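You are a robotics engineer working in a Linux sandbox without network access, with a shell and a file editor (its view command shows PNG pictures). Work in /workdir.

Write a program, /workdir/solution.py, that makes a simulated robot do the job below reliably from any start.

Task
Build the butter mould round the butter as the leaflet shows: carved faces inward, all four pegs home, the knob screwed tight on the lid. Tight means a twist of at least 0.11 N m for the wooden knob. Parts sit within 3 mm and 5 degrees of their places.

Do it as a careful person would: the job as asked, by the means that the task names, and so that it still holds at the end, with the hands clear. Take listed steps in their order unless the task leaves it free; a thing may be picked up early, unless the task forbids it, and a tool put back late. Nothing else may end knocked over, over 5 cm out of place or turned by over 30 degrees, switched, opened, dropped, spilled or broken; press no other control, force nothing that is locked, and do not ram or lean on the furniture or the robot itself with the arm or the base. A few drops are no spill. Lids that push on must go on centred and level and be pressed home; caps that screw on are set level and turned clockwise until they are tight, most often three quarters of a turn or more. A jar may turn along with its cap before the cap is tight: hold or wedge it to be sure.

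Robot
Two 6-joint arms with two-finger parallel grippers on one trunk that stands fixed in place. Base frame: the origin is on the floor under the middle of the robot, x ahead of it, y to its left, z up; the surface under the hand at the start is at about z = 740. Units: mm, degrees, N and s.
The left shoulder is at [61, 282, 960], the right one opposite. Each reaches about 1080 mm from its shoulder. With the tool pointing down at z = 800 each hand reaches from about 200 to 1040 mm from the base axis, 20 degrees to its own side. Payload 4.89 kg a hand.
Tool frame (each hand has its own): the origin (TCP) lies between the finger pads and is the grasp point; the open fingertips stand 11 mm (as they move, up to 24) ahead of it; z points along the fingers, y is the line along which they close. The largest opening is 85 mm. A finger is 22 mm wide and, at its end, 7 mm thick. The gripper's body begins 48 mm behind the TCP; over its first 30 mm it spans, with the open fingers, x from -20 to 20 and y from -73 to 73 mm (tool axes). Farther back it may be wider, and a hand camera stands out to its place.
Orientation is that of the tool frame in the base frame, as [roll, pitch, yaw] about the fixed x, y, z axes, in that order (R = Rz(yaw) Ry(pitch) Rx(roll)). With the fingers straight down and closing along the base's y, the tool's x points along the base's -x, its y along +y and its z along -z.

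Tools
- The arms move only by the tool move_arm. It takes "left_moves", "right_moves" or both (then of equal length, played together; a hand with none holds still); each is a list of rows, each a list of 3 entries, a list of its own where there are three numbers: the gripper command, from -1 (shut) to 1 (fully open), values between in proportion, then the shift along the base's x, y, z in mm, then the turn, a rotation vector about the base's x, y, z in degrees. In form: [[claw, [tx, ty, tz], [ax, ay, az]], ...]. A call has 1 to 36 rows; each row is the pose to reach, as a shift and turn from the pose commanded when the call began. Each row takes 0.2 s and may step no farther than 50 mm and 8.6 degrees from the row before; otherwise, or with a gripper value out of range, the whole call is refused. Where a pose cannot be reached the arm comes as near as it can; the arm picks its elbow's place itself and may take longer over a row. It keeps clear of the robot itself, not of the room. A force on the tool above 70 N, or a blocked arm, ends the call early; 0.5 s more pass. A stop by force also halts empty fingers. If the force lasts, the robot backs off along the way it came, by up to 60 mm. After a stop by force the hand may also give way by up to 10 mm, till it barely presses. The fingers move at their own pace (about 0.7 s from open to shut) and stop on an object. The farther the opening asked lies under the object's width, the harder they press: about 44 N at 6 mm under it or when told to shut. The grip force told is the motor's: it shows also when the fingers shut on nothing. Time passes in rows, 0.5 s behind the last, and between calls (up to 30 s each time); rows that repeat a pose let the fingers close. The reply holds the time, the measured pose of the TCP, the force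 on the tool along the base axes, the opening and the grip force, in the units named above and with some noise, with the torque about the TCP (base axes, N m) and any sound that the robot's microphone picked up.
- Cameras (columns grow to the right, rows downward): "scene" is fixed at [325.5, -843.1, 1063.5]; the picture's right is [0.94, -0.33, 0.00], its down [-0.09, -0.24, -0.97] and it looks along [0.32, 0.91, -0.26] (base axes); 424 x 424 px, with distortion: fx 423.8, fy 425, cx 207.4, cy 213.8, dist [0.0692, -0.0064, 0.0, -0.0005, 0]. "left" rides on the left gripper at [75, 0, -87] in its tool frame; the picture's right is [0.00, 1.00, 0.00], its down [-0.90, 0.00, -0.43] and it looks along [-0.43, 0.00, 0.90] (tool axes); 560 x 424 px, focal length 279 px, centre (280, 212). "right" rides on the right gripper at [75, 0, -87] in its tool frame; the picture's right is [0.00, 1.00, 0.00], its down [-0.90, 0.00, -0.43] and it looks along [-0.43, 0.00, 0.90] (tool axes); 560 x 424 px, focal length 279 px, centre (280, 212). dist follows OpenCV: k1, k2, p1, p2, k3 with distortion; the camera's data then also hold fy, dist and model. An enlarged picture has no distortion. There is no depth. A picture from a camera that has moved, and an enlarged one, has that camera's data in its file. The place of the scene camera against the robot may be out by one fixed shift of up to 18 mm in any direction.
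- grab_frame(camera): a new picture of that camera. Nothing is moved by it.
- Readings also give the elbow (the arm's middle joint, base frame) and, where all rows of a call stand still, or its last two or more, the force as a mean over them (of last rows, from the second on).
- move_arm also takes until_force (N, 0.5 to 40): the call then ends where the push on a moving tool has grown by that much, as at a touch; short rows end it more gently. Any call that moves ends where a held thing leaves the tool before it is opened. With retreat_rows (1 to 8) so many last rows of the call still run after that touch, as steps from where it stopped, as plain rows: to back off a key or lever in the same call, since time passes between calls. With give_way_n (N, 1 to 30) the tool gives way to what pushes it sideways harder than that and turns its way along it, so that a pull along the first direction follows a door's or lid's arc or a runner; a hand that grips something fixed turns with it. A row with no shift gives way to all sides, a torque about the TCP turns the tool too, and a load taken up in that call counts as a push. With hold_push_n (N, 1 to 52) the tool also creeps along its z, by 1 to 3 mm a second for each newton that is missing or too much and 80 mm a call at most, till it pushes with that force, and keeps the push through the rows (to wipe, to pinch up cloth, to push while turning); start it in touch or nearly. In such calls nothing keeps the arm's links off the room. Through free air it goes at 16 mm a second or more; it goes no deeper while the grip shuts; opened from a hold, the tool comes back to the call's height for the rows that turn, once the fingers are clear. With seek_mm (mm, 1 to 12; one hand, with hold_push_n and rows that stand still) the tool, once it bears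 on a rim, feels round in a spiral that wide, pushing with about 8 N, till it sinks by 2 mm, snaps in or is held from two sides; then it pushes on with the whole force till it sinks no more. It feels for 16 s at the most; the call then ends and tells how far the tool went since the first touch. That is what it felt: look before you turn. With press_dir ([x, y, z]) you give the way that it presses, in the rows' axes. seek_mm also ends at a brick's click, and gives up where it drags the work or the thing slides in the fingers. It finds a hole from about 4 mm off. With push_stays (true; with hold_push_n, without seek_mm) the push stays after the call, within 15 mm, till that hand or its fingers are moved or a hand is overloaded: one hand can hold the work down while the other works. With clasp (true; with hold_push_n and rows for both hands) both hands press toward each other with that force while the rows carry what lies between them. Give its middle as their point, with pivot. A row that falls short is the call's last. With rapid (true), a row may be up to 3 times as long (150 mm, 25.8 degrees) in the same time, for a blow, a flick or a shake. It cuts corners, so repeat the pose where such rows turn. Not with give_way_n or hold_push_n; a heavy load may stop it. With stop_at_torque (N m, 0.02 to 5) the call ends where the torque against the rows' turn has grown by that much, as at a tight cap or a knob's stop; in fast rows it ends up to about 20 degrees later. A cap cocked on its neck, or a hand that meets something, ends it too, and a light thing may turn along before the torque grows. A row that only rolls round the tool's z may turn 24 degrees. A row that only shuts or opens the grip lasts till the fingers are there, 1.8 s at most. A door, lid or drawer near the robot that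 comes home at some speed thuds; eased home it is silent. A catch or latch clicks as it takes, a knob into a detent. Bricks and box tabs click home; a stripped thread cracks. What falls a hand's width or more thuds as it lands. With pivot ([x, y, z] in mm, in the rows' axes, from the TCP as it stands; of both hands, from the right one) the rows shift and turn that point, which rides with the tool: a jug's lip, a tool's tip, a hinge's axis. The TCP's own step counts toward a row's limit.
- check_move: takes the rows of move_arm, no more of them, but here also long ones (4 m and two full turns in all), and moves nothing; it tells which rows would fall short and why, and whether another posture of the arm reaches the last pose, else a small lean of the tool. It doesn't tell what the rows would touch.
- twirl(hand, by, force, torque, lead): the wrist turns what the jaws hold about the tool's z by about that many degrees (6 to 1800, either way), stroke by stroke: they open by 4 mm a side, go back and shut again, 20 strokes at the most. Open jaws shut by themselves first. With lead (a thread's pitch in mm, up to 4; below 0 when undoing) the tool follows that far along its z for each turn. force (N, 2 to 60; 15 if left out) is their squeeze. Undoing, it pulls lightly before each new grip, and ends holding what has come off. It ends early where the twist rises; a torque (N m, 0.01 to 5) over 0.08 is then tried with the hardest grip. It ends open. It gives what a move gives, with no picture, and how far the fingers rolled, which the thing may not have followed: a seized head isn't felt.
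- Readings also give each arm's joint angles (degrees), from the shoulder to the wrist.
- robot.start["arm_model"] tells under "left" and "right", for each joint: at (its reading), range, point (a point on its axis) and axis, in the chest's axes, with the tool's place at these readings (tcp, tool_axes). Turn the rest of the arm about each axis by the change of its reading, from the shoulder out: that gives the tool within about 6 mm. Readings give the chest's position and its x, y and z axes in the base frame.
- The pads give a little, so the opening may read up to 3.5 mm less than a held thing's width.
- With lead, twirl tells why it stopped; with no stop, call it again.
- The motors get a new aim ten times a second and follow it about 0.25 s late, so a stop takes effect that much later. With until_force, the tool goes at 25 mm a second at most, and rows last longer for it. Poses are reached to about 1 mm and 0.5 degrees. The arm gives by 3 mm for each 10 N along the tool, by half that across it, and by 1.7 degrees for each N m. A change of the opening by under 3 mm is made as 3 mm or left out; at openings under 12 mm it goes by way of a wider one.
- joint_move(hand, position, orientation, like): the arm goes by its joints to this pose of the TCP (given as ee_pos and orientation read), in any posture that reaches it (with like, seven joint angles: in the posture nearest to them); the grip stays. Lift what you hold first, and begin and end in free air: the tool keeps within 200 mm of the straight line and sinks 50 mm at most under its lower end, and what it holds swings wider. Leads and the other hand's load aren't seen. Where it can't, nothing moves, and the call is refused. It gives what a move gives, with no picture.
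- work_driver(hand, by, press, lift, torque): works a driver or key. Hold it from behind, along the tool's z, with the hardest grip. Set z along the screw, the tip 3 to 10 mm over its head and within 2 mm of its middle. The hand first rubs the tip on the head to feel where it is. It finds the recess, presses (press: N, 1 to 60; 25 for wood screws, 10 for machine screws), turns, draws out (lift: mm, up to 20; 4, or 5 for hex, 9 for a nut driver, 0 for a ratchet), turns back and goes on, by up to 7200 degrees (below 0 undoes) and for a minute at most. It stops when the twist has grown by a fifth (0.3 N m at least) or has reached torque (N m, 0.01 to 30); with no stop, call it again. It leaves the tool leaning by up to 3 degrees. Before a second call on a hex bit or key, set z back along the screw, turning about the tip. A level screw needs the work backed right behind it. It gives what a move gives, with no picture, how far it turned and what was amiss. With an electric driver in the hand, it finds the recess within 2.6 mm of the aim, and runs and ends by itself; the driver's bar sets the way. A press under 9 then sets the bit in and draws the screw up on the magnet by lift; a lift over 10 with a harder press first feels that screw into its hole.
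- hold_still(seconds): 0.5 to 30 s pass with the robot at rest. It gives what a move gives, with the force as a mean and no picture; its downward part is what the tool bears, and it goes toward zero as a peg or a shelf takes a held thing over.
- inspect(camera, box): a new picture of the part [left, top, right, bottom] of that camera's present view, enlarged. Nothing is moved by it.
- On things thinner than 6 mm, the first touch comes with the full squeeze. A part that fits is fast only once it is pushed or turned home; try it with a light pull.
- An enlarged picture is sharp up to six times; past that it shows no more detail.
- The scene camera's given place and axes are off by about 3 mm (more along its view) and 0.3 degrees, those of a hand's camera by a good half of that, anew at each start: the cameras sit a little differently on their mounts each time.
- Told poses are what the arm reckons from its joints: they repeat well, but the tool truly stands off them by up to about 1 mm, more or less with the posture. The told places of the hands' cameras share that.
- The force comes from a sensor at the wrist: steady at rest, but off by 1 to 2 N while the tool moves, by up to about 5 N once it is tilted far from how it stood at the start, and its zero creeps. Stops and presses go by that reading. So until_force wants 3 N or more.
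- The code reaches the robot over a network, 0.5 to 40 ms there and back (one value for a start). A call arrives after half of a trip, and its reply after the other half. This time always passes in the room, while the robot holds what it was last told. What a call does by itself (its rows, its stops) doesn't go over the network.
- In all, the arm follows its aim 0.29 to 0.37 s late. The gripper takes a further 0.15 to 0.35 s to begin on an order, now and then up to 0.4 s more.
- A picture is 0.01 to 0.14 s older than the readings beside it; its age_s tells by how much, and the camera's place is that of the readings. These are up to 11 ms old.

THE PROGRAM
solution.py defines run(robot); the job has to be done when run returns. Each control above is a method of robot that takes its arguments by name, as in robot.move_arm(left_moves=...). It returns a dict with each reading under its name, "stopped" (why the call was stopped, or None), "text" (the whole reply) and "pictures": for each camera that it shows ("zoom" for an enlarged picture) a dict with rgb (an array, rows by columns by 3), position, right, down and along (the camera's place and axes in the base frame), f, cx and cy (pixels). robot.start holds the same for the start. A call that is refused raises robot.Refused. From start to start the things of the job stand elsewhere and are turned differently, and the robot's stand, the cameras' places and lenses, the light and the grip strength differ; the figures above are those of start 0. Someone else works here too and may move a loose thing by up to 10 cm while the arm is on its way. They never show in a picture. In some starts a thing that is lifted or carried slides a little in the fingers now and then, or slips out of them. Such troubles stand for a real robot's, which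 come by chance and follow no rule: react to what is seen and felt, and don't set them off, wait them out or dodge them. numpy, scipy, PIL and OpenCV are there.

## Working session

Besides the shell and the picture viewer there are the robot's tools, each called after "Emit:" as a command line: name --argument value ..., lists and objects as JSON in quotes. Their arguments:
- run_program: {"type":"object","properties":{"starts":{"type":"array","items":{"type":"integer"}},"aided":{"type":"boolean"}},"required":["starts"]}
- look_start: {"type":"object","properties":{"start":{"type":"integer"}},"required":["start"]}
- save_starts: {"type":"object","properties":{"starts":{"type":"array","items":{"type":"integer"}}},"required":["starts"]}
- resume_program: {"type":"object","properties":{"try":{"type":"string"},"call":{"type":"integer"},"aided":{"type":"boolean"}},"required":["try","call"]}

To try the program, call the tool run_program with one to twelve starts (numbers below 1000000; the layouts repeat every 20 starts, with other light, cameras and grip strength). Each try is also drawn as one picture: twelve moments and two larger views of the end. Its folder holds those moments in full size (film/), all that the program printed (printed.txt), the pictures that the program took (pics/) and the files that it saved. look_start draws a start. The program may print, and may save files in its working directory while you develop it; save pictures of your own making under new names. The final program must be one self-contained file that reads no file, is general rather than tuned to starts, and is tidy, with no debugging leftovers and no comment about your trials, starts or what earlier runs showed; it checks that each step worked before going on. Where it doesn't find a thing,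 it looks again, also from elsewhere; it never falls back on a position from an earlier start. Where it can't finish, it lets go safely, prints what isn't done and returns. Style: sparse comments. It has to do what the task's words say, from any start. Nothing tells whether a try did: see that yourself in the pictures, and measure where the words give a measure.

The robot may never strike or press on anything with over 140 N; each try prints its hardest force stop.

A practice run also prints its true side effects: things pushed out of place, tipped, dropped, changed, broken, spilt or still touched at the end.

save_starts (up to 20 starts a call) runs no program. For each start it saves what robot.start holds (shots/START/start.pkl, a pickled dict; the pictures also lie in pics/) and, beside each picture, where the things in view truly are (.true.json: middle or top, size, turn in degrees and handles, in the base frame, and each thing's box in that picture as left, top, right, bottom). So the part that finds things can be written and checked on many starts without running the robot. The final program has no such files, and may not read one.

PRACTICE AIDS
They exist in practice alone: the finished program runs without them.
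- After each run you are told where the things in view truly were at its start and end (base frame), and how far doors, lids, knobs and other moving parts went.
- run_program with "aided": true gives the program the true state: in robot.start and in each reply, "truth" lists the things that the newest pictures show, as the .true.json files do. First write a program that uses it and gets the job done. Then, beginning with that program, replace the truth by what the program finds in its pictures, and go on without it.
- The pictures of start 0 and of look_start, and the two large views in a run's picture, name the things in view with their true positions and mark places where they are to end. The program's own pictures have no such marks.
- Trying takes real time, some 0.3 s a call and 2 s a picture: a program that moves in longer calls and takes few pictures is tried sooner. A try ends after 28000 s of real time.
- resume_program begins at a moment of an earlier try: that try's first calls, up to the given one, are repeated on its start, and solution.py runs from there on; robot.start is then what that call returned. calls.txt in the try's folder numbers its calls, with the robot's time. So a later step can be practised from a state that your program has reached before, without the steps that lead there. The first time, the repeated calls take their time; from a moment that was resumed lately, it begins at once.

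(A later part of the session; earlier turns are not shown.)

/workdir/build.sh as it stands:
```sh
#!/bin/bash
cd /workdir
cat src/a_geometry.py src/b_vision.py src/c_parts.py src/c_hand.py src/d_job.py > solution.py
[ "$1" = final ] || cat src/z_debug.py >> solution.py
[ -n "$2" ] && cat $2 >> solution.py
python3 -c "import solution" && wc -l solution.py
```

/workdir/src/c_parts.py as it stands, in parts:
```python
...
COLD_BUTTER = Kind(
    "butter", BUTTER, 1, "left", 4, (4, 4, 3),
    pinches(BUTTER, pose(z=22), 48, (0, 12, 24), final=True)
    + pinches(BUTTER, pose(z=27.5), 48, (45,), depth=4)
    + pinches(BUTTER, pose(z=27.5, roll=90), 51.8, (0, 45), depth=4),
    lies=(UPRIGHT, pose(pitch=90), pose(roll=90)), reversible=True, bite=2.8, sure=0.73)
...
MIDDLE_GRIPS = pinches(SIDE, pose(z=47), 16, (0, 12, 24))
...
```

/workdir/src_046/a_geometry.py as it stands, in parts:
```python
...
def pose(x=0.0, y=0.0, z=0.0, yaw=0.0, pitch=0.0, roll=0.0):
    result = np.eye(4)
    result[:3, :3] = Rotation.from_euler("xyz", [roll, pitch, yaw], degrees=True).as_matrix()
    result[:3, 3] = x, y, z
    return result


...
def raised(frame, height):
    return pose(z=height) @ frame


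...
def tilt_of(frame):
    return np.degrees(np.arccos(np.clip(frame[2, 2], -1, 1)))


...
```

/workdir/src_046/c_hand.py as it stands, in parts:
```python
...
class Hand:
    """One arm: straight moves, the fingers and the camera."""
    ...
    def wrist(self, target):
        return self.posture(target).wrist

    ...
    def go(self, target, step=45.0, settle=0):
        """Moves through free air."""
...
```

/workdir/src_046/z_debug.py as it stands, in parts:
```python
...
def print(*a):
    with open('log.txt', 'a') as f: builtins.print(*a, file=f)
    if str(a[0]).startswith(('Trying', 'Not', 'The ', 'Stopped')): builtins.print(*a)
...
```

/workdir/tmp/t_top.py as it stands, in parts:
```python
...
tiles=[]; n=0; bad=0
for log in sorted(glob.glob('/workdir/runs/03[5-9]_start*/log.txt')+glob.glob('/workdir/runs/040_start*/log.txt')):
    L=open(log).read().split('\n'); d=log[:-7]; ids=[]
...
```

```bash
cd /workdir; for f in runs/*/log.txt; do awk -v f=$f '/^> add_/{b=($2=="add_butter")} b&&/grip [0-9.]+ ->/{ if ($2<56) print f, $2, $5, $7}' $f; done | sed 's/runs\///; s/\/log.txt//; s/_start/:/' | paste - - - - - | head -90; grep -l -i "butter" runs/*/printed.txt | head -20
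```

```text
030:10 45.2 47.2 11.6	030:11 45.2 48.1 8.9	030:12 45.2 47.4 13.6	030:13 45.2 48.1 8.4	030:14 45.2 47.5 10.0
030:15 45.2 48.1 8.0	030:16 45.2 48.0 8.8	030:17 45.2 47.7 8.8	030:4 45.2 47.6 8.9	030:8 45.2 48.1 9.1
030:9 45.2 47.6 9.5	033:12 45.2 47.4 12.3	033:17 45.2 47.7 8.8	033:4 45.2 47.6 8.8	033:5 45.2 48.1 8.2
035:18 45.2 48.1 7.5	035:19 45.2 48.2 6.0	035:20 45.2 47.2 11.0	035:21 45.2 47.6 10.7	035:22 45.2 47.7 11.1
035:23 45.2 47.2 12.8	035:24 45.2 47.9 8.4	035:25 45.2 48.0 7.9	035:26 45.2 47.7 9.3	035:26 0.0 0.0 25.9
035:26 45.2 47.7 9.6	035:26 0.0 35.1 34.7	035:26 0.0 0.0 27.7	035:26 0.0 35.9 34.9	035:26 46.5 46.4 0.0
035:26 0.0 35.9 35.0	035:26 46.5 46.4 0.1	035:27 45.2 48.0 8.6	035:27 0.0 0.0 17.8	035:27 45.2 48.0 9.0
035:27 0.0 54.0 24.7	035:27 0.0 0.0 17.2	035:27 0.0 54.0 24.0	035:28 45.2 48.1 7.7	035:28 0.0 0.0 24.3
035:28 45.2 48.1 8.1	036:17 45.2 47.7 9.2	036:18 45.2 48.1 7.3	036:20 45.2 47.2 11.6	036:22 45.2 47.7 11.4
036:24 45.2 47.9 8.2	036:30 45.2 47.9 8.2	036:31 45.2 47.5 9.3	036:33 45.2 47.7 10.7	036:34 45.2 47.2 12.8
036:35 45.2 48.4 6.6	036:36 45.2 48.1 8.5	036:4 45.2 47.6 9.2	037:100 45.2 47.6 9.4	037:101 45.2 47.6 9.5
037:102 45.2 47.9 8.3	037:103 45.2 48.1 8.0	037:104 45.2 48.1 6.9	037:105 45.2 47.9 9.4	037:106 45.2 48.4 6.7
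037:107 45.2 47.7 9.8	037:108 45.2 48.1 6.2	037:109 45.2 48.0 9.0	037:110 45.2 48.0 6.9	037:111 45.2 47.6 10.6
038:112 45.2 47.6 8.9	038:113 45.2 47.5 9.0	038:114 45.2 48.1 8.2	038:115 45.2 48.1 7.4	038:116 45.2 48.0 8.9
038:117 45.2 47.7 8.5	038:118 45.2 47.7 11.8	038:119 45.2 47.5 11.0	038:120 45.2 47.6 8.7	038:121 45.2 47.9 8.8
038:122 45.2 47.2 11.2	038:123 45.2 48.0 8.1	040:121 45.2 47.9 8.8		
runs/002_start1/printed.txt
runs/012_start0/printed.txt
runs/019_start0/printed.txt
runs/019_start2/printed.txt
runs/019_start3/printed.txt
runs/020_start1/printed.txt
runs/020_start4/printed.txt
runs/020_start5/printed.txt
runs/020_start6/printed.txt
runs/020_start7/printed.txt
runs/020_start8/printed.txt
runs/032_start15/printed.txt
runs/035_start22/printed.txt
runs/035_start26/printed.txt
runs/035_start27/printed.txt
runs/035_start28/printed.txt
runs/035_start29/printed.txt
runs/040_start20/printed.txt
runs/040_start22/printed.txt
runs/040_start24/printed.txt
```

```bash
cd /workdir; cat > tmp/x_probe4.py <<'EOF'


def run(robot):
    t = [t for t in robot.start['truth'] if t['name'] == 'cold butter'][0]
    at = pose(*t['centre'][:2], 744, t['yaw'])
    hand = Hand(robot, 'left')
    grip = min(COLD_BUTTER.grips[:2], key=lambda g: abs(hand.wrist(at @ g.frame)))
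    target = at @ grip.frame
    hand.opening = 64
    hand.go(raised(target, 80))
    hand.go(target, 20, settle=2)
    out = []
    for w in (50.5, 50, 49.5, 49, 48.5, 48, 47, 46, 45, 44, 42, 39, 30):
        hand.grip(w)
        out.append('%.1f:%.1f/%.1f%s' % (w, hand.width, hand.squeeze, '!' if hand.stopped else ''))
        if hand.stopped:
            break
        hand.grip(60)
    hand.grip(60)
    hand.go(raised(target, 100))
    hand.grip(0)
    print(*out, 'empty %.1f' % hand.squeeze)
EOF
./build.sh final tmp/x_probe4.py
```

```text
1809 solution.py
```

Emit:
run_program --starts '[155,156,157,12,19,34,35,108]' --aided true

```text
start 155: the program ran to its end; ended at 32 s after 22 calls; force stops 0; side effects: bm butter broken; picture: runs/051_start155/film.png
truly, at the start (base frame, mm): marble bed middle [461.0, -42.0, 756.0], turned -75.0 degrees; end board middle [587.0, -283.0, 785.0], turned 7.0 degrees; carved side middle [716.0, 209.0, 785.0], turned -84.0 degrees; end board middle [642.0, -276.0, 785.0], turned 7.0 degrees; carved side middle [771.0, 215.0, 785.0], turned -84.0 degrees; locking peg middle [717.0, -244.0, 785.0], turned -92.0 degrees; locking peg middle [716.0, -292.0, 785.0], turned -92.0 degrees; locking peg middle [715.0, -340.0, 785.0], turned -92.0 degrees; locking peg middle [713.0, -388.0, 785.0], turned -92.0 degrees; cold butter middle [584.0, 245.0, 771.0], turned -76.0 degrees; mould lid middle [604.0, -533.0, 757.0], turned 179.0 degrees; wooden knob middle [740.0, -175.0, 759.0], turned 67.0 degrees; short draining stand middle [614.0, -280.0, 750.0], turned -83.0 degrees; peg block middle [715.0, -316.0, 760.0], turned -92.0 degrees; blue dish middle [584.0, 245.0, 746.0], turned -76.0 degrees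; long draining stand middle [744.0, 212.0, 750.0], turned -84.0 degrees
truly, at the end (base frame, mm): marble bed middle [461.0, -42.0, 756.0], turned -75.0 degrees; end board middle [587.0, -283.0, 785.0], turned 7.0 degrees; carved side middle [716.0, 209.0, 785.0], turned -84.0 degrees; end board middle [642.0, -276.0, 785.0], turned 7.0 degrees; carved side middle [771.0, 215.0, 785.0], turned -84.0 degrees; locking peg middle [717.0, -244.0, 785.0], turned -92.0 degrees; locking peg middle [716.0, -292.0, 785.0], turned -92.0 degrees; locking peg middle [715.0, -340.0, 785.0], turned -92.0 degrees; locking peg middle [713.0, -388.0, 785.0], turned -92.0 degrees; cold butter middle [584.0, 244.0, 771.0], turned -76.0 degrees; mould lid middle [604.0, -533.0, 757.0], turned 179.0 degrees; wooden knob middle [740.0, -175.0, 759.0], turned 67.0 degrees; blue dish middle [584.0, 245.0, 746.0], turned -76.0 degrees; long draining stand middle [744.0, 212.0, 750.0], turned -84.0 degrees; short draining stand middle [614.0, -280.0, 750.0], turned -83.0 degrees; peg block middle [715.0, -316.0, 760.0], turned -92.0 degrees
50.5:50.5/0.7 50.0:50.9/0.4 49.5:48.6/5.1 49.0:49.0/2.7 48.5:49.0/3.5 48.0:48.3/5.7 47.0:47.9/7.5 46.0:47.5/10.1 45.0:45.2/0.1! empty 30.0

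start 156: the program ran to its end; ended at 47 s after 31 calls; force stops 0; side effects: bm butter broken; picture: runs/051_start156/film.png
truly, at the start (base frame, mm): marble bed middle [504.0, 26.0, 756.0], turned -13.0 degrees; end board middle [589.0, -248.0, 785.0], turned -20.0 degrees; carved side middle [683.0, 215.0, 785.0], turned -96.0 degrees; end board middle [641.0, -268.0, 785.0], turned -20.0 degrees; carved side middle [739.0, 208.0, 785.0], turned -96.0 degrees; locking peg middle [736.0, -139.0, 785.0], turned -97.0 degrees; locking peg middle [730.0, -187.0, 785.0], turned -97.0 degrees; locking peg middle [725.0, -235.0, 785.0], turned -97.0 degrees; locking peg middle [719.0, -283.0, 785.0], turned -97.0 degrees; cold butter middle [517.0, 291.0, 771.0], turned -84.0 degrees; mould lid middle [482.0, -288.0, 757.0], turned 98.0 degrees; wooden knob middle [773.0, -478.0, 759.0], turned -95.0 degrees; long draining stand middle [711.0, 211.0, 750.0], turned -96.0 degrees; peg block middle [727.0, -211.0, 760.0], turned -97.0 degrees; short draining stand middle [615.0, -258.0, 750.0], turned -110.0 degrees; blue dish middle [517.0, 291.0, 746.0], turned -84.0 degrees
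truly, at the end (base frame, mm): marble bed middle [504.0, 26.0, 756.0], turned -13.0 degrees; end board middle [589.0, -248.0, 785.0], turned -20.0 degrees; carved side middle [683.0, 215.0, 785.0], turned -96.0 degrees; end board middle [641.0, -268.0, 785.0], turned -20.0 degrees; carved side middle [739.0, 208.0, 785.0], turned -96.0 degrees; locking peg middle [736.0, -139.0, 785.0], turned -97.0 degrees; locking peg middle [730.0, -187.0, 785.0], turned -97.0 degrees; locking peg middle [725.0, -235.0, 785.0], turned -97.0 degrees; locking peg middle [719.0, -283.0, 785.0], turned -97.0 degrees; cold butter middle [518.0, 290.0, 771.0], turned -84.0 degrees; mould lid middle [482.0, -288.0, 757.0], turned 98.0 degrees; wooden knob middle [773.0, -478.0, 759.0], turned -95.0 degrees; blue dish middle [517.0, 291.0, 746.0], turned -84.0 degrees; long draining stand middle [711.0, 211.0, 750.0], turned -96.0 degrees; peg block middle [727.0, -211.0, 760.0], turned -97.0 degrees; short draining stand middle [615.0, -258.0, 750.0], turned -110.0 degrees
50.5:50.8/1.3 50.0:50.4/1.4 49.5:50.0/1.9 49.0:49.6/2.9 48.5:49.6/2.9 48.0:49.6/3.1 47.0:48.8/4.5 46.0:48.0/7.4 45.0:48.0/9.0 44.0:47.6/11.7 42.0:46.8/15.1 39.0:44.8/16.7 30.0:37.2/25.9 empty 25.5

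start 157: the program ran to its end; ended at 46 s after 31 calls; force stops 0; side effects: bm butter broken; picture: runs/051_start157/film.png
truly, at the start (base frame, mm): marble bed middle [609.0, 6.0, 756.0], turned 164.0 degrees; end board middle [593.0, -277.0, 785.0], turned 17.0 degrees; carved side middle [676.0, 321.0, 785.0], turned -115.0 degrees; end board middle [646.0, -261.0, 785.0], turned 17.0 degrees; carved side middle [727.0, 297.0, 785.0], turned -115.0 degrees; locking peg middle [720.0, -183.0, 785.0], turned -90.0 degrees; locking peg middle [720.0, -231.0, 785.0], turned -90.0 degrees; locking peg middle [720.0, -279.0, 785.0], turned -90.0 degrees; locking peg middle [720.0, -327.0, 785.0], turned -90.0 degrees; cold butter middle [497.0, 274.0, 771.0], turned -72.0 degrees; mould lid middle [771.0, -442.0, 757.0], turned 25.0 degrees; wooden knob middle [440.0, -262.0, 759.0], turned -156.0 degrees; short draining stand middle [620.0, -269.0, 750.0], turned -73.0 degrees; peg block middle [720.0, -255.0, 760.0], turned -90.0 degrees; long draining stand middle [701.0, 309.0, 750.0], turned -115.0 degrees; leaflet middle [872.0, -132.0, 873.0], turned -86.0 degrees
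truly, at the end (base frame, mm): marble bed middle [609.0, 6.0, 756.0], turned 164.0 degrees; end board middle [593.0, -277.0, 785.0], turned 17.0 degrees; carved side middle [676.0, 321.0, 785.0], turned -115.0 degrees; end board middle [646.0, -261.0, 785.0], turned 17.0 degrees; carved side middle [727.0, 297.0, 785.0], turned -115.0 degrees; locking peg middle [720.0, -183.0, 785.0], turned -90.0 degrees; locking peg middle [720.0, -231.0, 785.0], turned -90.0 degrees; locking peg middle [720.0, -279.0, 785.0], turned -90.0 degrees; locking peg middle [720.0, -327.0, 785.0], turned -90.0 degrees; cold butter middle [497.0, 272.0, 771.0], turned -72.0 degrees; mould lid middle [771.0, -442.0, 757.0], turned 25.0 degrees; blue dish middle [497.0, 274.0, 746.0], turned -72.0 degrees; long draining stand middle [701.0, 309.0, 750.0], turned -115.0 degrees; short draining stand middle [620.0, -269.0, 750.0], turned -73.0 degrees; peg block middle [720.0, -255.0, 760.0], turned -90.0 degrees; leaflet middle [872.0, -132.0, 873.0], turned -86.0 degrees
50.5:50.8/0.7 50.0:50.4/1.8 49.5:50.0/1.2 49.0:49.6/2.9 48.5:49.6/2.9 48.0:49.6/2.7 47.0:48.8/4.5 46.0:48.4/6.6 45.0:48.0/7.8 44.0:47.6/10.7 42.0:46.4/13.2 39.0:44.0/15.0 30.0:36.0/24.5 empty 24.2

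start 12: the program ran to its end; ended at 25 s after 16 calls; force stops 0; side effects: bm butter broken; picture: runs/051_start12/film.png
truly, at the start (base frame, mm): marble bed middle [634.0, -87.0, 756.0], turned -128.0 degrees; end board middle [588.0, -374.0, 785.0], turned 23.0 degrees; carved side middle [704.0, 229.0, 785.0], turned -111.0 degrees; end board middle [639.0, -352.0, 785.0], turned 23.0 degrees; carved side middle [757.0, 209.0, 785.0], turned -111.0 degrees; locking peg middle [735.0, -291.0, 785.0], turned -94.0 degrees; locking peg middle [732.0, -339.0, 785.0], turned -94.0 degrees; locking peg middle [729.0, -387.0, 785.0], turned -94.0 degrees; locking peg middle [726.0, -435.0, 785.0], turned -94.0 degrees; cold butter middle [544.0, 157.0, 771.0], turned -89.0 degrees; mould lid middle [834.0, -438.0, 757.0], turned -58.0 degrees; wooden knob middle [539.0, -489.0, 759.0], turned -165.0 degrees; short draining stand middle [614.0, -363.0, 750.0], turned -67.0 degrees; peg block middle [731.0, -363.0, 760.0], turned -94.0 degrees; blue dish middle [544.0, 157.0, 746.0], turned -89.0 degrees; long draining stand middle [730.0, 219.0, 750.0], turned -111.0 degrees
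truly, at the end (base frame, mm): marble bed middle [634.0, -87.0, 756.0], turned -128.0 degrees; end board middle [588.0, -374.0, 785.0], turned 23.0 degrees; carved side middle [704.0, 229.0, 785.0], turned -111.0 degrees; end board middle [639.0, -352.0, 785.0], turned 23.0 degrees; carved side middle [757.0, 209.0, 785.0], turned -111.0 degrees; locking peg middle [735.0, -291.0, 785.0], turned -94.0 degrees; locking peg middle [732.0, -339.0, 785.0], turned -94.0 degrees; locking peg middle [729.0, -387.0, 785.0], turned -94.0 degrees; locking peg middle [726.0, -435.0, 785.0], turned -94.0 degrees; cold butter middle [544.0, 157.0, 771.0], turned -89.0 degrees; mould lid middle [834.0, -438.0, 757.0], turned -58.0 degrees; wooden knob middle [539.0, -489.0, 759.0], turned -165.0 degrees; blue dish middle [544.0, 157.0, 746.0], turned -89.0 degrees; long draining stand middle [730.0, 219.0, 750.0], turned -111.0 degrees; short draining stand middle [614.0, -363.0, 750.0], turned -67.0 degrees; peg block middle [731.0, -363.0, 760.0], turned -94.0 degrees
50.5:50.3/0.5 50.0:50.7/0.2 49.5:48.8/4.6 49.0:49.6/3.4 48.5:49.2/3.3 48.0:48.5/0.0! empty 29.2

start 19: the program ran to its end; ended at 46 s after 31 calls; force stops 0; side effects: bm butter broken; picture: runs/051_start19/film.png
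truly, at the start (base frame, mm): marble bed middle [596.0, 3.0, 756.0], turned 126.0 degrees; end board middle [477.0, -258.0, 785.0], turned 19.0 degrees; carved side middle [648.0, 265.0, 785.0], turned -90.0 degrees; end board middle [530.0, -240.0, 785.0], turned 19.0 degrees; carved side middle [704.0, 265.0, 785.0], turned -90.0 degrees; locking peg middle [637.0, -190.0, 785.0], turned -97.0 degrees; locking peg middle [631.0, -237.0, 785.0], turned -97.0 degrees; locking peg middle [625.0, -285.0, 785.0], turned -97.0 degrees; locking peg middle [620.0, -333.0, 785.0], turned -97.0 degrees; cold butter middle [530.0, 256.0, 771.0], turned -83.0 degrees; mould lid middle [493.0, -421.0, 757.0], turned 0.0 degrees; wooden knob middle [698.0, -201.0, 759.0], turned 94.0 degrees; peg block middle [628.0, -261.0, 760.0], turned -97.0 degrees; long draining stand middle [676.0, 265.0, 750.0], turned -90.0 degrees; blue dish middle [530.0, 256.0, 746.0], turned -83.0 degrees; short draining stand middle [504.0, -249.0, 750.0], turned -71.0 degrees
truly, at the end (base frame, mm): marble bed middle [596.0, 3.0, 756.0], turned 126.0 degrees; end board middle [477.0, -258.0, 785.0], turned 19.0 degrees; carved side middle [648.0, 265.0, 785.0], turned -90.0 degrees; end board middle [530.0, -240.0, 785.0], turned 19.0 degrees; carved side middle [704.0, 265.0, 785.0], turned -90.0 degrees; locking peg middle [637.0, -190.0, 785.0], turned -97.0 degrees; locking peg middle [631.0, -237.0, 785.0], turned -97.0 degrees; locking peg middle [625.0, -285.0, 785.0], turned -97.0 degrees; locking peg middle [620.0, -333.0, 785.0], turned -97.0 degrees; cold butter middle [530.0, 255.0, 771.0], turned -83.0 degrees; mould lid middle [493.0, -421.0, 757.0], turned 0.0 degrees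; wooden knob middle [698.0, -201.0, 759.0], turned 94.0 degrees; blue dish middle [530.0, 256.0, 746.0], turned -83.0 degrees; long draining stand middle [676.0, 265.0, 750.0], turned -90.0 degrees; peg block middle [628.0, -261.0, 760.0], turned -97.0 degrees; short draining stand middle [504.0, -249.0, 750.0], turned -71.0 degrees
50.5:50.8/0.4 50.0:50.4/1.1 49.5:50.4/1.7 49.0:50.0/1.8 48.5:50.0/1.8 48.0:49.3/2.6 47.0:49.3/3.7 46.0:48.2/5.5 45.0:47.9/8.1 44.0:47.9/8.6 42.0:47.2/12.3 39.0:45.4/13.3 30.0:40.3/22.5 empty 17.9

start 34: the program ran to its end; ended at 45 s after 31 calls; force stops 0; side effects: bm butter broken; picture: runs/051_start34/film.png
truly, at the start (base frame, mm): marble bed middle [546.0, 4.0, 756.0], turned -13.0 degrees; end board middle [484.0, -217.0, 785.0], turned -36.0 degrees; carved side middle [630.0, 282.0, 785.0], turned -92.0 degrees; end board middle [529.0, -250.0, 785.0], turned -36.0 degrees; carved side middle [686.0, 280.0, 785.0], turned -92.0 degrees; locking peg middle [630.0, -172.0, 785.0], turned -89.0 degrees; locking peg middle [631.0, -220.0, 785.0], turned -89.0 degrees; locking peg middle [632.0, -268.0, 785.0], turned -89.0 degrees; locking peg middle [634.0, -316.0, 785.0], turned -89.0 degrees; cold butter middle [462.0, 231.0, 771.0], turned -117.0 degrees; mould lid middle [732.0, -446.0, 757.0], turned -160.0 degrees; wooden knob middle [506.0, -447.0, 759.0], turned 21.0 degrees; short draining stand middle [507.0, -234.0, 750.0], turned -126.0 degrees; peg block middle [632.0, -244.0, 760.0], turned -89.0 degrees; blue dish middle [462.0, 231.0, 746.0], turned -117.0 degrees; long draining stand middle [658.0, 281.0, 750.0], turned -92.0 degrees
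truly, at the end (base frame, mm): marble bed middle [546.0, 4.0, 756.0], turned -13.0 degrees; end board middle [484.0, -217.0, 785.0], turned -36.0 degrees; carved side middle [630.0, 282.0, 785.0], turned -92.0 degrees; end board middle [529.0, -250.0, 785.0], turned -36.0 degrees; carved side middle [686.0, 280.0, 785.0], turned -92.0 degrees; locking peg middle [630.0, -172.0, 785.0], turned -89.0 degrees; locking peg middle [631.0, -220.0, 785.0], turned -89.0 degrees; locking peg middle [632.0, -268.0, 785.0], turned -89.0 degrees; locking peg middle [634.0, -316.0, 785.0], turned -89.0 degrees; cold butter middle [463.0, 233.0, 771.0], turned -117.0 degrees; mould lid middle [732.0, -446.0, 757.0], turned -160.0 degrees; wooden knob middle [506.0, -447.0, 759.0], turned 21.0 degrees; blue dish middle [462.0, 231.0, 746.0], turned -117.0 degrees; long draining stand middle [658.0, 281.0, 750.0], turned -92.0 degrees; short draining stand middle [507.0, -234.0, 750.0], turned -126.0 degrees; peg block middle [632.0, -244.0, 760.0], turned -89.0 degrees
50.5:50.8/1.4 50.0:50.8/0.0 49.5:48.9/4.0 49.0:49.6/2.4 48.5:49.6/2.9 48.0:48.9/4.0 47.0:48.4/5.6 46.0:48.0/8.2 45.0:47.2/11.5 44.0:46.8/15.7 42.0:45.2/15.3 39.0:42.8/20.1 30.0:36.8/28.4 empty 25.5

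start 35: the program ran to its end; ended at 42 s after 31 calls; force stops 0; side effects: bm butter broken; picture: runs/051_start35/film.png
truly, at the start (base frame, mm): marble bed middle [461.0, -42.0, 756.0], turned -75.0 degrees; end board middle [587.0, -284.0, 785.0], turned 7.0 degrees; carved side middle [716.0, 209.0, 785.0], turned -84.0 degrees; end board middle [642.0, -277.0, 785.0], turned 7.0 degrees; carved side middle [771.0, 215.0, 785.0], turned -84.0 degrees; locking peg middle [717.0, -244.0, 785.0], turned -92.0 degrees; locking peg middle [716.0, -292.0, 785.0], turned -92.0 degrees; locking peg middle [715.0, -340.0, 785.0], turned -92.0 degrees; locking peg middle [713.0, -388.0, 785.0], turned -92.0 degrees; cold butter middle [584.0, 245.0, 771.0], turned -76.0 degrees; mould lid middle [604.0, -533.0, 757.0], turned 179.0 degrees; wooden knob middle [740.0, -175.0, 759.0], turned 67.0 degrees; blue dish middle [584.0, 245.0, 746.0], turned -76.0 degrees; long draining stand middle [744.0, 212.0, 750.0], turned -84.0 degrees; short draining stand middle [614.0, -280.0, 750.0], turned -83.0 degrees; peg block middle [715.0, -316.0, 760.0], turned -92.0 degrees
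truly, at the end (base frame, mm): marble bed middle [461.0, -42.0, 756.0], turned -75.0 degrees; end board middle [587.0, -284.0, 785.0], turned 7.0 degrees; carved side middle [716.0, 209.0, 785.0], turned -84.0 degrees; end board middle [642.0, -277.0, 785.0], turned 7.0 degrees; carved side middle [771.0, 215.0, 785.0], turned -84.0 degrees; locking peg middle [717.0, -244.0, 785.0], turned -92.0 degrees; locking peg middle [716.0, -292.0, 785.0], turned -92.0 degrees; locking peg middle [715.0, -340.0, 785.0], turned -92.0 degrees; locking peg middle [713.0, -388.0, 785.0], turned -92.0 degrees; cold butter middle [584.0, 243.0, 771.0], turned -76.0 degrees; mould lid middle [604.0, -533.0, 757.0], turned 179.0 degrees; wooden knob middle [740.0, -175.0, 759.0], turned 67.0 degrees; blue dish middle [584.0, 245.0, 746.0], turned -76.0 degrees; long draining stand middle [744.0, 212.0, 750.0], turned -84.0 degrees; short draining stand middle [614.0, -280.0, 750.0], turned -83.0 degrees; peg block middle [715.0, -316.0, 760.0], turned -92.0 degrees
50.5:50.9/0.6 50.0:50.4/1.0 49.5:49.9/1.2 49.0:49.9/1.9 48.5:49.6/2.5 48.0:49.2/3.4 47.0:48.8/3.9 46.0:48.4/5.5 45.0:48.4/6.4 44.0:48.0/8.0 42.0:46.8/11.6 39.0:44.9/13.8 30.0:38.4/21.3 empty 19.3

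start 108: the program ran to its end; ended at 41 s after 31 calls; force stops 0; side effects: bm butter broken; picture: runs/051_start108/film.png
truly, at the start (base frame, mm): marble bed middle [481.0, 9.0, 756.0], turned -37.0 degrees; end board middle [535.0, -260.0, 785.0], turned -2.0 degrees; carved side middle [644.0, 306.0, 785.0], turned -100.0 degrees; end board middle [591.0, -262.0, 785.0], turned -2.0 degrees; carved side middle [699.0, 297.0, 785.0], turned -100.0 degrees; locking peg middle [682.0, -212.0, 785.0], turned -90.0 degrees; locking peg middle [682.0, -260.0, 785.0], turned -90.0 degrees; locking peg middle [682.0, -308.0, 785.0], turned -90.0 degrees; locking peg middle [682.0, -356.0, 785.0], turned -90.0 degrees; cold butter middle [512.0, 298.0, 771.0], turned -95.0 degrees; mould lid middle [394.0, -277.0, 757.0], turned -24.0 degrees; wooden knob middle [799.0, -264.0, 759.0], turned -79.0 degrees; short draining stand middle [563.0, -261.0, 750.0], turned -92.0 degrees; peg block middle [682.0, -284.0, 760.0], turned -90.0 degrees; blue dish middle [512.0, 298.0, 746.0], turned -95.0 degrees; long draining stand middle [671.0, 301.0, 750.0], turned -100.0 degrees
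truly, at the end (base frame, mm): marble bed middle [481.0, 9.0, 756.0], turned -37.0 degrees; end board middle [535.0, -260.0, 785.0], turned -2.0 degrees; carved side middle [644.0, 306.0, 785.0], turned -100.0 degrees; end board middle [591.0, -262.0, 785.0], turned -2.0 degrees; carved side middle [699.0, 297.0, 785.0], turned -100.0 degrees; locking peg middle [682.0, -212.0, 785.0], turned -90.0 degrees; locking peg middle [682.0, -260.0, 785.0], turned -90.0 degrees; locking peg middle [682.0, -308.0, 785.0], turned -90.0 degrees; locking peg middle [682.0, -356.0, 785.0], turned -90.0 degrees; cold butter middle [512.0, 300.0, 771.0], turned -95.0 degrees; mould lid middle [394.0, -277.0, 757.0], turned -24.0 degrees; wooden knob middle [799.0, -264.0, 759.0], turned -79.0 degrees; blue dish middle [512.0, 298.0, 746.0], turned -95.0 degrees; long draining stand middle [671.0, 301.0, 750.0], turned -100.0 degrees; short draining stand middle [563.0, -261.0, 750.0], turned -92.0 degrees; peg block middle [682.0, -284.0, 760.0], turned -90.0 degrees
50.5:50.7/0.6 50.0:50.7/0.6 49.5:50.4/1.2 49.0:49.9/1.3 48.5:49.7/1.8 48.0:49.1/3.8 47.0:48.9/4.1 46.0:48.4/6.4 45.0:48.4/6.8 44.0:48.1/8.8 42.0:47.3/12.7 39.0:46.0/17.1 30.0:41.6/24.5 empty 17.9
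```

```bash
cd /workdir; cat > tmp/x_probe4.py <<'EOF'


def run(robot):
    t = [t for t in robot.start['truth'] if t['name'] == 'cold butter'][0]
    at = pose(*t['centre'][:2], 744, t['yaw'])
    hand = Hand(robot, 'left')
    grip = min(COLD_BUTTER.grips[:2], key=lambda g: abs(hand.wrist(at @ g.frame)))
    target = at @ grip.frame
    hand.opening = 64
    hand.go(raised(target, 80))
    hand.go(target, 20, settle=2)
    T = [0]
    def g(w):
        r = robot.move_arm(left_moves=[[w / 42.5 - 1, [0, 0, 0], [0, 0, 0]]])
        dt, T[0] = r['t'] - T[0], r['t']
        return '%.1f:%.1f/%.1f(%.1f)%s' % (w, r['left_grip_width'], r['left_finger_force'], dt, '!' if r['stopped'] else '')
    g(64)
    for k in range(3):
        for seq in ((54, 51, 48), (53, 50, 47), (52, 49, 46), (54, 51, 48, 45), (52, 46), (46,)):
            out = [g(w) for w in seq]
            g(64)
            print(*out)
            if '!' in ''.join(out):
                return
EOF
./build.sh final tmp/x_probe4.py
```

```text
1811 solution.py
```

Emit:
run_program --starts '[155,12,34,23]' --aided true

```text
start 155: the program ran to its end; ended at 93 s after 69 calls; force stops 0; side effects: bm butter broken; picture: runs/052_start155/film.png
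truly, at the start (base frame, mm): marble bed middle [461.0, -42.0, 756.0], turned -75.0 degrees; end board middle [587.0, -283.0, 785.0], turned 7.0 degrees; carved side middle [716.0, 209.0, 785.0], turned -84.0 degrees; end board middle [642.0, -276.0, 785.0], turned 7.0 degrees; carved side middle [771.0, 215.0, 785.0], turned -84.0 degrees; locking peg middle [717.0, -244.0, 785.0], turned -92.0 degrees; locking peg middle [716.0, -292.0, 785.0], turned -92.0 degrees; locking peg middle [715.0, -340.0, 785.0], turned -92.0 degrees; locking peg middle [713.0, -388.0, 785.0], turned -92.0 degrees; cold butter middle [584.0, 245.0, 771.0], turned -76.0 degrees; mould lid middle [604.0, -533.0, 757.0], turned 179.0 degrees; wooden knob middle [740.0, -175.0, 759.0], turned 67.0 degrees; short draining stand middle [614.0, -280.0, 750.0], turned -83.0 degrees; peg block middle [715.0, -316.0, 760.0], turned -92.0 degrees; blue dish middle [584.0, 245.0, 746.0], turned -76.0 degrees; long draining stand middle [744.0, 212.0, 750.0], turned -84.0 degrees
truly, at the end (base frame, mm): marble bed middle [461.0, -42.0, 756.0], turned -75.0 degrees; end board middle [587.0, -283.0, 785.0], turned 7.0 degrees; carved side middle [716.0, 209.0, 785.0], turned -84.0 degrees; end board middle [642.0, -276.0, 785.0], turned 7.0 degrees; carved side middle [771.0, 215.0, 785.0], turned -84.0 degrees; locking peg middle [717.0, -244.0, 785.0], turned -92.0 degrees; locking peg middle [716.0, -292.0, 785.0], turned -92.0 degrees; locking peg middle [715.0, -340.0, 785.0], turned -92.0 degrees; locking peg middle [713.0, -388.0, 785.0], turned -92.0 degrees; cold butter middle [584.0, 245.0, 771.0], turned -76.0 degrees; mould lid middle [604.0, -533.0, 757.0], turned 179.0 degrees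; wooden knob middle [740.0, -175.0, 759.0], turned 67.0 degrees; blue dish middle [584.0, 245.0, 746.0], turned -76.0 degrees; long draining stand middle [744.0, 212.0, 750.0], turned -84.0 degrees; short draining stand middle [614.0, -280.0, 750.0], turned -83.0 degrees; peg block middle [715.0, -316.0, 760.0], turned -92.0 degrees
54.0:54.3/0.0(1.2) 51.0:51.3/0.1(1.4) 48.0:49.0/2.4(1.6)
53.0:52.8/0.1(1.5) 50.0:50.2/0.1(1.4) 47.0:46.7/0.1(1.4)
52.0:52.1/0.0(1.2) 49.0:48.6/0.0(1.4) 46.0:46.0/0.2(1.5)
54.0:54.0/0.2(1.2) 51.0:50.9/0.1(1.5) 48.0:47.9/0.0(1.4) 45.0:45.2/1.2(1.4)
52.0:52.4/0.1(1.3) 46.0:46.4/0.2(1.2)
46.0:46.4/0.0(1.3)
54.0:54.3/0.1(1.0) 51.0:51.3/0.1(1.4) 48.0:48.3/0.1(1.5)
53.0:53.2/0.1(1.2) 50.0:50.5/0.0(1.5) 47.0:47.1/0.0(1.4)
52.0:52.4/0.0(1.3) 49.0:49.0/0.2(1.4) 46.0:46.4/0.2(1.4)
54.0:54.3/0.0(1.0) 51.0:51.3/0.0(1.4) 48.0:47.9/0.1(1.5) 45.0:45.6/1.0(1.4)
52.0:52.4/0.0(1.3) 46.0:46.4/0.1(1.0)
46.0:46.4/0.1(1.2)
54.0:54.3/0.1(1.2) 51.0:51.7/0.1(1.4) 48.0:48.3/0.1(1.5)
53.0:53.6/0.3(1.2) 50.0:50.5/0.0(1.4) 47.0:47.5/0.1(1.5)
52.0:52.4/0.0(1.2) 49.0:49.8/0.1(1.5) 46.0:46.4/0.1(1.4)
54.0:54.3/0.2(1.3) 51.0:51.7/0.1(1.4) 48.0:48.3/0.0(1.4) 45.0:45.6/0.7(1.5)
52.0:52.8/0.0(1.2) 46.0:46.0/0.3(1.2)
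46.0:46.0/0.0(1.2)

start 12: the program ran to its end; ended at 23 s after 15 calls; force stops 0; side effects: bm butter broken; picture: runs/052_start12/film.png
truly, at the start (base frame, mm): marble bed middle [634.0, -87.0, 756.0], turned -128.0 degrees; end board middle [588.0, -374.0, 785.0], turned 23.0 degrees; carved side middle [704.0, 229.0, 785.0], turned -111.0 degrees; end board middle [639.0, -352.0, 785.0], turned 23.0 degrees; carved side middle [757.0, 209.0, 785.0], turned -111.0 degrees; locking peg middle [735.0, -291.0, 785.0], turned -94.0 degrees; locking peg middle [732.0, -339.0, 785.0], turned -94.0 degrees; locking peg middle [729.0, -387.0, 785.0], turned -94.0 degrees; locking peg middle [726.0, -435.0, 785.0], turned -94.0 degrees; cold butter middle [544.0, 157.0, 771.0], turned -89.0 degrees; mould lid middle [834.0, -438.0, 757.0], turned -58.0 degrees; wooden knob middle [539.0, -489.0, 759.0], turned -165.0 degrees; short draining stand middle [614.0, -363.0, 750.0], turned -67.0 degrees; peg block middle [731.0, -363.0, 760.0], turned -94.0 degrees; blue dish middle [544.0, 157.0, 746.0], turned -89.0 degrees; long draining stand middle [730.0, 219.0, 750.0], turned -111.0 degrees
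truly, at the end (base frame, mm): marble bed middle [634.0, -87.0, 756.0], turned -128.0 degrees; end board middle [588.0, -374.0, 785.0], turned 23.0 degrees; carved side middle [704.0, 229.0, 785.0], turned -111.0 degrees; end board middle [639.0, -352.0, 785.0], turned 23.0 degrees; carved side middle [757.0, 209.0, 785.0], turned -111.0 degrees; locking peg middle [735.0, -291.0, 785.0], turned -94.0 degrees; locking peg middle [732.0, -339.0, 785.0], turned -94.0 degrees; locking peg middle [729.0, -387.0, 785.0], turned -94.0 degrees; locking peg middle [726.0, -435.0, 785.0], turned -94.0 degrees; cold butter middle [544.0, 157.0, 771.0], turned -89.0 degrees; mould lid middle [834.0, -438.0, 757.0], turned -58.0 degrees; wooden knob middle [539.0, -489.0, 759.0], turned -165.0 degrees; blue dish middle [544.0, 157.0, 746.0], turned -89.0 degrees; long draining stand middle [730.0, 219.0, 750.0], turned -111.0 degrees; short draining stand middle [614.0, -363.0, 750.0], turned -67.0 degrees; peg block middle [731.0, -363.0, 760.0], turned -94.0 degrees
54.0:54.4/0.0(1.0) 51.0:51.1/0.0(1.5) 48.0:48.8/3.6(1.4)
53.0:52.9/0.0(1.6) 50.0:50.0/0.1(1.5) 47.0:47.7/2.3(1.4)
52.0:52.5/0.1(1.3) 49.0:49.6/0.1(1.4) 46.0:46.6/0.3(1.7)!

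start 34: the program ran to its end; ended at 93 s after 69 calls; force stops 0; side effects: bm butter broken; picture: runs/052_start34/film.png
truly, at the start (base frame, mm): marble bed middle [546.0, 4.0, 756.0], turned -13.0 degrees; end board middle [484.0, -217.0, 785.0], turned -36.0 degrees; carved side middle [630.0, 282.0, 785.0], turned -92.0 degrees; end board middle [529.0, -250.0, 785.0], turned -36.0 degrees; carved side middle [686.0, 280.0, 785.0], turned -92.0 degrees; locking peg middle [630.0, -172.0, 785.0], turned -89.0 degrees; locking peg middle [631.0, -220.0, 785.0], turned -89.0 degrees; locking peg middle [632.0, -268.0, 785.0], turned -89.0 degrees; locking peg middle [634.0, -316.0, 785.0], turned -89.0 degrees; cold butter middle [462.0, 231.0, 771.0], turned -117.0 degrees; mould lid middle [732.0, -446.0, 757.0], turned -160.0 degrees; wooden knob middle [506.0, -447.0, 759.0], turned 21.0 degrees; short draining stand middle [507.0, -234.0, 750.0], turned -126.0 degrees; peg block middle [632.0, -244.0, 760.0], turned -89.0 degrees; blue dish middle [462.0, 231.0, 746.0], turned -117.0 degrees; long draining stand middle [658.0, 281.0, 750.0], turned -92.0 degrees
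truly, at the end (base frame, mm): marble bed middle [546.0, 4.0, 756.0], turned -13.0 degrees; end board middle [484.0, -217.0, 785.0], turned -36.0 degrees; carved side middle [630.0, 282.0, 785.0], turned -92.0 degrees; end board middle [529.0, -250.0, 785.0], turned -36.0 degrees; carved side middle [686.0, 280.0, 785.0], turned -92.0 degrees; locking peg middle [630.0, -172.0, 785.0], turned -89.0 degrees; locking peg middle [631.0, -220.0, 785.0], turned -89.0 degrees; locking peg middle [632.0, -268.0, 785.0], turned -89.0 degrees; locking peg middle [634.0, -316.0, 785.0], turned -89.0 degrees; cold butter middle [462.0, 232.0, 771.0], turned -117.0 degrees; mould lid middle [732.0, -446.0, 757.0], turned -160.0 degrees; wooden knob middle [506.0, -447.0, 759.0], turned 21.0 degrees; blue dish middle [462.0, 231.0, 746.0], turned -117.0 degrees; long draining stand middle [658.0, 281.0, 750.0], turned -92.0 degrees; short draining stand middle [507.0, -234.0, 750.0], turned -126.0 degrees; peg block middle [632.0, -244.0, 760.0], turned -89.0 degrees
54.0:54.5/0.1(1.2) 51.0:51.2/0.8(1.5) 48.0:50.8/0.0(1.4)
53.0:53.2/0.1(1.2) 50.0:50.0/0.1(1.4) 47.0:47.6/1.3(1.5)
52.0:52.4/0.1(1.3) 49.0:49.6/0.0(1.4) 46.0:46.3/3.9(1.4)
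54.0:54.5/0.1(1.2) 51.0:51.2/0.2(1.5) 48.0:48.4/0.0(1.4) 45.0:55.2/1.2(1.6)
52.0:51.9/0.0(1.3) 46.0:46.3/2.1(1.0)
46.0:46.8/0.9(1.3)
54.0:54.7/0.0(1.0) 51.0:51.7/0.1(1.5) 48.0:48.9/0.0(1.4)
53.0:53.6/0.0(1.3) 50.0:49.6/0.1(1.4) 47.0:46.8/0.2(1.5)
52.0:51.9/0.1(1.2) 49.0:48.9/0.0(1.5) 46.0:46.3/1.6(1.4)
54.0:54.5/0.0(1.2) 51.0:51.2/0.1(1.4) 48.0:48.4/0.0(1.5) 45.0:42.8/0.0(1.5)
52.0:51.9/0.2(1.0) 46.0:46.1/0.1(1.2)
46.0:46.1/0.0(1.2)
54.0:54.0/0.1(1.3) 51.0:51.2/0.0(1.4) 48.0:48.0/0.0(1.5)
53.0:53.2/0.0(1.2) 50.0:50.0/0.1(1.5) 47.0:47.2/0.1(1.4)
52.0:51.9/0.1(1.3) 49.0:49.1/0.2(1.4) 46.0:46.1/0.0(1.5)
54.0:54.0/0.0(1.2) 51.0:51.2/0.1(1.5) 48.0:48.0/0.1(1.4) 45.0:45.6/0.7(1.5)
52.0:52.4/0.0(1.3) 46.0:46.3/0.1(1.0)
46.0:46.3/0.1(1.4)

start 23: the program ran to its end; ended at 18 s after 11 calls; force stops 0; side effects: bm butter broken; picture: runs/052_start23/film.png
truly, at the start (base frame, mm): marble bed middle [602.0, -17.0, 756.0], turned 11.0 degrees; end board middle [638.0, -227.0, 785.0], turned -17.0 degrees; carved side middle [694.0, 296.0, 785.0], turned -79.0 degrees; end board middle [691.0, -243.0, 785.0], turned -17.0 degrees; carved side middle [749.0, 307.0, 785.0], turned -79.0 degrees; locking peg middle [766.0, -179.0, 785.0], turned -90.0 degrees; locking peg middle [766.0, -227.0, 785.0], turned -90.0 degrees; locking peg middle [765.0, -275.0, 785.0], turned -90.0 degrees; locking peg middle [765.0, -323.0, 785.0], turned -90.0 degrees; cold butter middle [561.0, 194.0, 771.0], turned -88.0 degrees; mould lid middle [542.0, -242.0, 757.0], turned 71.0 degrees; wooden knob middle [566.0, -412.0, 759.0], turned -86.0 degrees; long draining stand middle [722.0, 302.0, 750.0], turned -79.0 degrees; blue dish middle [561.0, 194.0,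 746.0], turned -88.0 degrees; short draining stand middle [665.0, -235.0, 750.0], turned -107.0 degrees; leaflet middle [931.0, -6.0, 873.0], turned -83.0 degrees
truly, at the end (base frame, mm): marble bed middle [602.0, -17.0, 756.0], turned 11.0 degrees; end board middle [638.0, -227.0, 785.0], turned -17.0 degrees; carved side middle [694.0, 296.0, 785.0], turned -79.0 degrees; end board middle [691.0, -243.0, 785.0], turned -17.0 degrees; carved side middle [749.0, 307.0, 785.0], turned -79.0 degrees; locking peg middle [766.0, -179.0, 785.0], turned -90.0 degrees; locking peg middle [766.0, -227.0, 785.0], turned -90.0 degrees; locking peg middle [765.0, -275.0, 785.0], turned -90.0 degrees; locking peg middle [765.0, -323.0, 785.0], turned -90.0 degrees; cold butter middle [561.0, 194.0, 771.0], turned -88.0 degrees; mould lid middle [542.0, -242.0, 757.0], turned 71.0 degrees; wooden knob middle [566.0, -412.0, 759.0], turned -86.0 degrees; blue dish middle [561.0, 194.0, 746.0], turned -88.0 degrees; long draining stand middle [722.0, 302.0, 750.0], turned -79.0 degrees; short draining stand middle [665.0, -235.0, 750.0], turned -107.0 degrees; leaflet middle [931.0, -6.0, 873.0], turned -83.0 degrees
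54.0:54.5/0.1(1.1) 51.0:51.1/0.0(1.5) 48.0:48.8/4.8(1.6)
53.0:53.6/0.0(1.3) 50.0:50.8/0.7(1.5) 47.0:48.4/0.1(1.8)!
```

```bash
cd /workdir; cat > tmp/x_probe4.py <<'EOF'


def run(robot):
    import time
    t = [t for t in robot.start['truth'] if t['name'] == 'cold butter'][0]
    at = pose(*t['centre'][:2], 744, t['yaw'])
    hand = Hand(robot, 'left')
    grip = min(COLD_BUTTER.grips[:2], key=lambda g: abs(hand.wrist(at @ g.frame)))
    target = at @ grip.frame
    hand.opening = 64
    hand.go(raised(target, 80))
    r = robot.check_move(left_moves=[[0.5, [0, 0, 1], [0, 0, 0]]])
    print(list(r.keys()))
    r = robot.inspect(camera='left', box=[0, 0, 20, 20])
    print(list(r.keys()))
    sign = [1]
    def g(w, n=0):
        sign[0] *= -1
        r = robot.move_arm(left_moves=[[w / 42.5 - 1, [0, 0, sign[0] * 1.0], [0, 0, 0]]])
        out = ['cmd %.1f t %.2f: %.1f/%.1f' % (w, r['t'], r['left_grip_width'], r['left_finger_force'])]
        for _ in range(n):
            time.sleep(0.04)
            r = robot.inspect(camera='left', box=[0, 0, 20, 20])
            if 'left_grip_width' in r:
                out.append('%.2f:%.1f/%.1f' % (r['t'], r['left_grip_width'], r['left_finger_force']))
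        print(*out)
    g(45, 10)
    g(85, 0); robot.hold_still(seconds=1)
    g(45, 10)
    g(42, 10)
EOF
./build.sh final tmp/x_probe4.py
```

```text
1817 solution.py
```

Emit:
run_program --starts '[155]' --aided true

```text
start 155: the program ran to its end; ended at 13 s after 38 calls; force stops 0; side effects: none; picture: runs/053_start155/film.png
truly, at the start (base frame, mm): marble bed middle [461.0, -42.0, 756.0], turned -75.0 degrees; end board middle [587.0, -283.0, 785.0], turned 7.0 degrees; carved side middle [716.0, 209.0, 785.0], turned -84.0 degrees; end board middle [642.0, -276.0, 785.0], turned 7.0 degrees; carved side middle [771.0, 215.0, 785.0], turned -84.0 degrees; locking peg middle [717.0, -244.0, 785.0], turned -92.0 degrees; locking peg middle [716.0, -292.0, 785.0], turned -92.0 degrees; locking peg middle [715.0, -340.0, 785.0], turned -92.0 degrees; locking peg middle [713.0, -388.0, 785.0], turned -92.0 degrees; cold butter middle [584.0, 245.0, 771.0], turned -76.0 degrees; mould lid middle [604.0, -533.0, 757.0], turned 179.0 degrees; wooden knob middle [740.0, -175.0, 759.0], turned 67.0 degrees; short draining stand middle [614.0, -280.0, 750.0], turned -83.0 degrees; peg block middle [715.0, -316.0, 760.0], turned -92.0 degrees; blue dish middle [584.0, 245.0, 746.0], turned -76.0 degrees; long draining stand middle [744.0, 212.0, 750.0], turned -84.0 degrees
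truly, at the end (base frame, mm): marble bed middle [461.0, -42.0, 756.0], turned -75.0 degrees; end board middle [587.0, -283.0, 785.0], turned 7.0 degrees; carved side middle [716.0, 209.0, 785.0], turned -84.0 degrees; end board middle [642.0, -276.0, 785.0], turned 7.0 degrees; carved side middle [771.0, 215.0, 785.0], turned -84.0 degrees; locking peg middle [717.0, -244.0, 785.0], turned -92.0 degrees; locking peg middle [716.0, -292.0, 785.0], turned -92.0 degrees; locking peg middle [715.0, -340.0, 785.0], turned -92.0 degrees; locking peg middle [713.0, -388.0, 785.0], turned -92.0 degrees; cold butter middle [584.0, 245.0, 771.0], turned -76.0 degrees; mould lid middle [604.0, -533.0, 757.0], turned 179.0 degrees; wooden knob middle [740.0, -175.0, 759.0], turned 67.0 degrees; blue dish middle [584.0, 245.0, 746.0], turned -76.0 degrees; long draining stand middle [744.0, 212.0, 750.0], turned -84.0 degrees; short draining stand middle [614.0, -280.0, 750.0], turned -83.0 degrees; peg block middle [715.0, -316.0, 760.0], turned -92.0 degrees
['stopped', 'text', 'every row is in reach', 'truth', 'pictures']
['stopped', 'text', '16.00 times; it has an f, cx and cy of its own', 'truth', 'pictures']
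cmd 45.0 t 4.80: 45.2/0.2
cmd 85.0 t 6.90: 85.1/0.1
cmd 45.0 t 9.80: 45.2/0.1
cmd 42.0 t 11.90: 42.6/0.2
```

```bash
cd /workdir; cat > tmp/x_probe4.py <<'EOF'


def run(robot):
    t = [t for t in robot.start['truth'] if t['name'] == 'cold butter'][0]
    at = pose(*t['centre'][:2], 744, t['yaw'])
    hand = Hand(robot, 'left')
    grip = min(COLD_BUTTER.grips[:2], key=lambda g: abs(hand.wrist(at @ g.frame)))
    target = at @ grip.frame
    hand.opening = 64
    T = [0]
    def g(w):
        r = robot.move_arm(left_moves=[[w / 42.5 - 1, [0, 0, 0], [0, 0, 0]]])
        dt, T[0] = r['t'] - T[0], r['t']
        return '%.1f/%.1f(%.1f)%s' % (r['left_grip_width'], r['left_finger_force'], dt, '!' if r['stopped'] else '')
    s = [t for t in robot.start['truth'] if t['name'] == 'carved side'][0]
    side = pose(*s['centre'][:2], 748, s['yaw'])
    side = min((side @ gr.frame for gr in MIDDLE_GRIPS[2:4] + MIDDLE_GRIPS[:2] if tilt_of(gr.frame) < 1), key=lambda a: abs(hand.wrist(a)), default=None)
    if side is None:
        side = min((pose(*s['centre'][:2], 748, s['yaw']) @ gr.frame for gr in MIDDLE_GRIPS if tilt_of(gr.frame) < 1), key=lambda a: abs(hand.wrist(a)))
    hand.opening = 32
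    hand.go(raised(side, 80))
    hand.go(side, 20, settle=2)
    g(32)
    out = []
    for w in (17, 16, 15.5, 15, 14, 13, 12.2):
        out.append('%.1f:%s' % (w, g(w)))
        g(30)
    print('rigid', *out)
    hand.go(raised(side, 100))
    hand.opening = 64
    hand.go(raised(target, 100))
    hand.go(target, 20, settle=2)
    g(64)
    out = []
    for k in range(20):
        out.append(g(45.2))
        g(64)
        if '!' in out[-1] or float(out[-1].split('/')[0]) < 46.3:
            break
    print('64->45.2', *out)
EOF
./build.sh final tmp/x_probe4.py
```

```text
1827 solution.py
```

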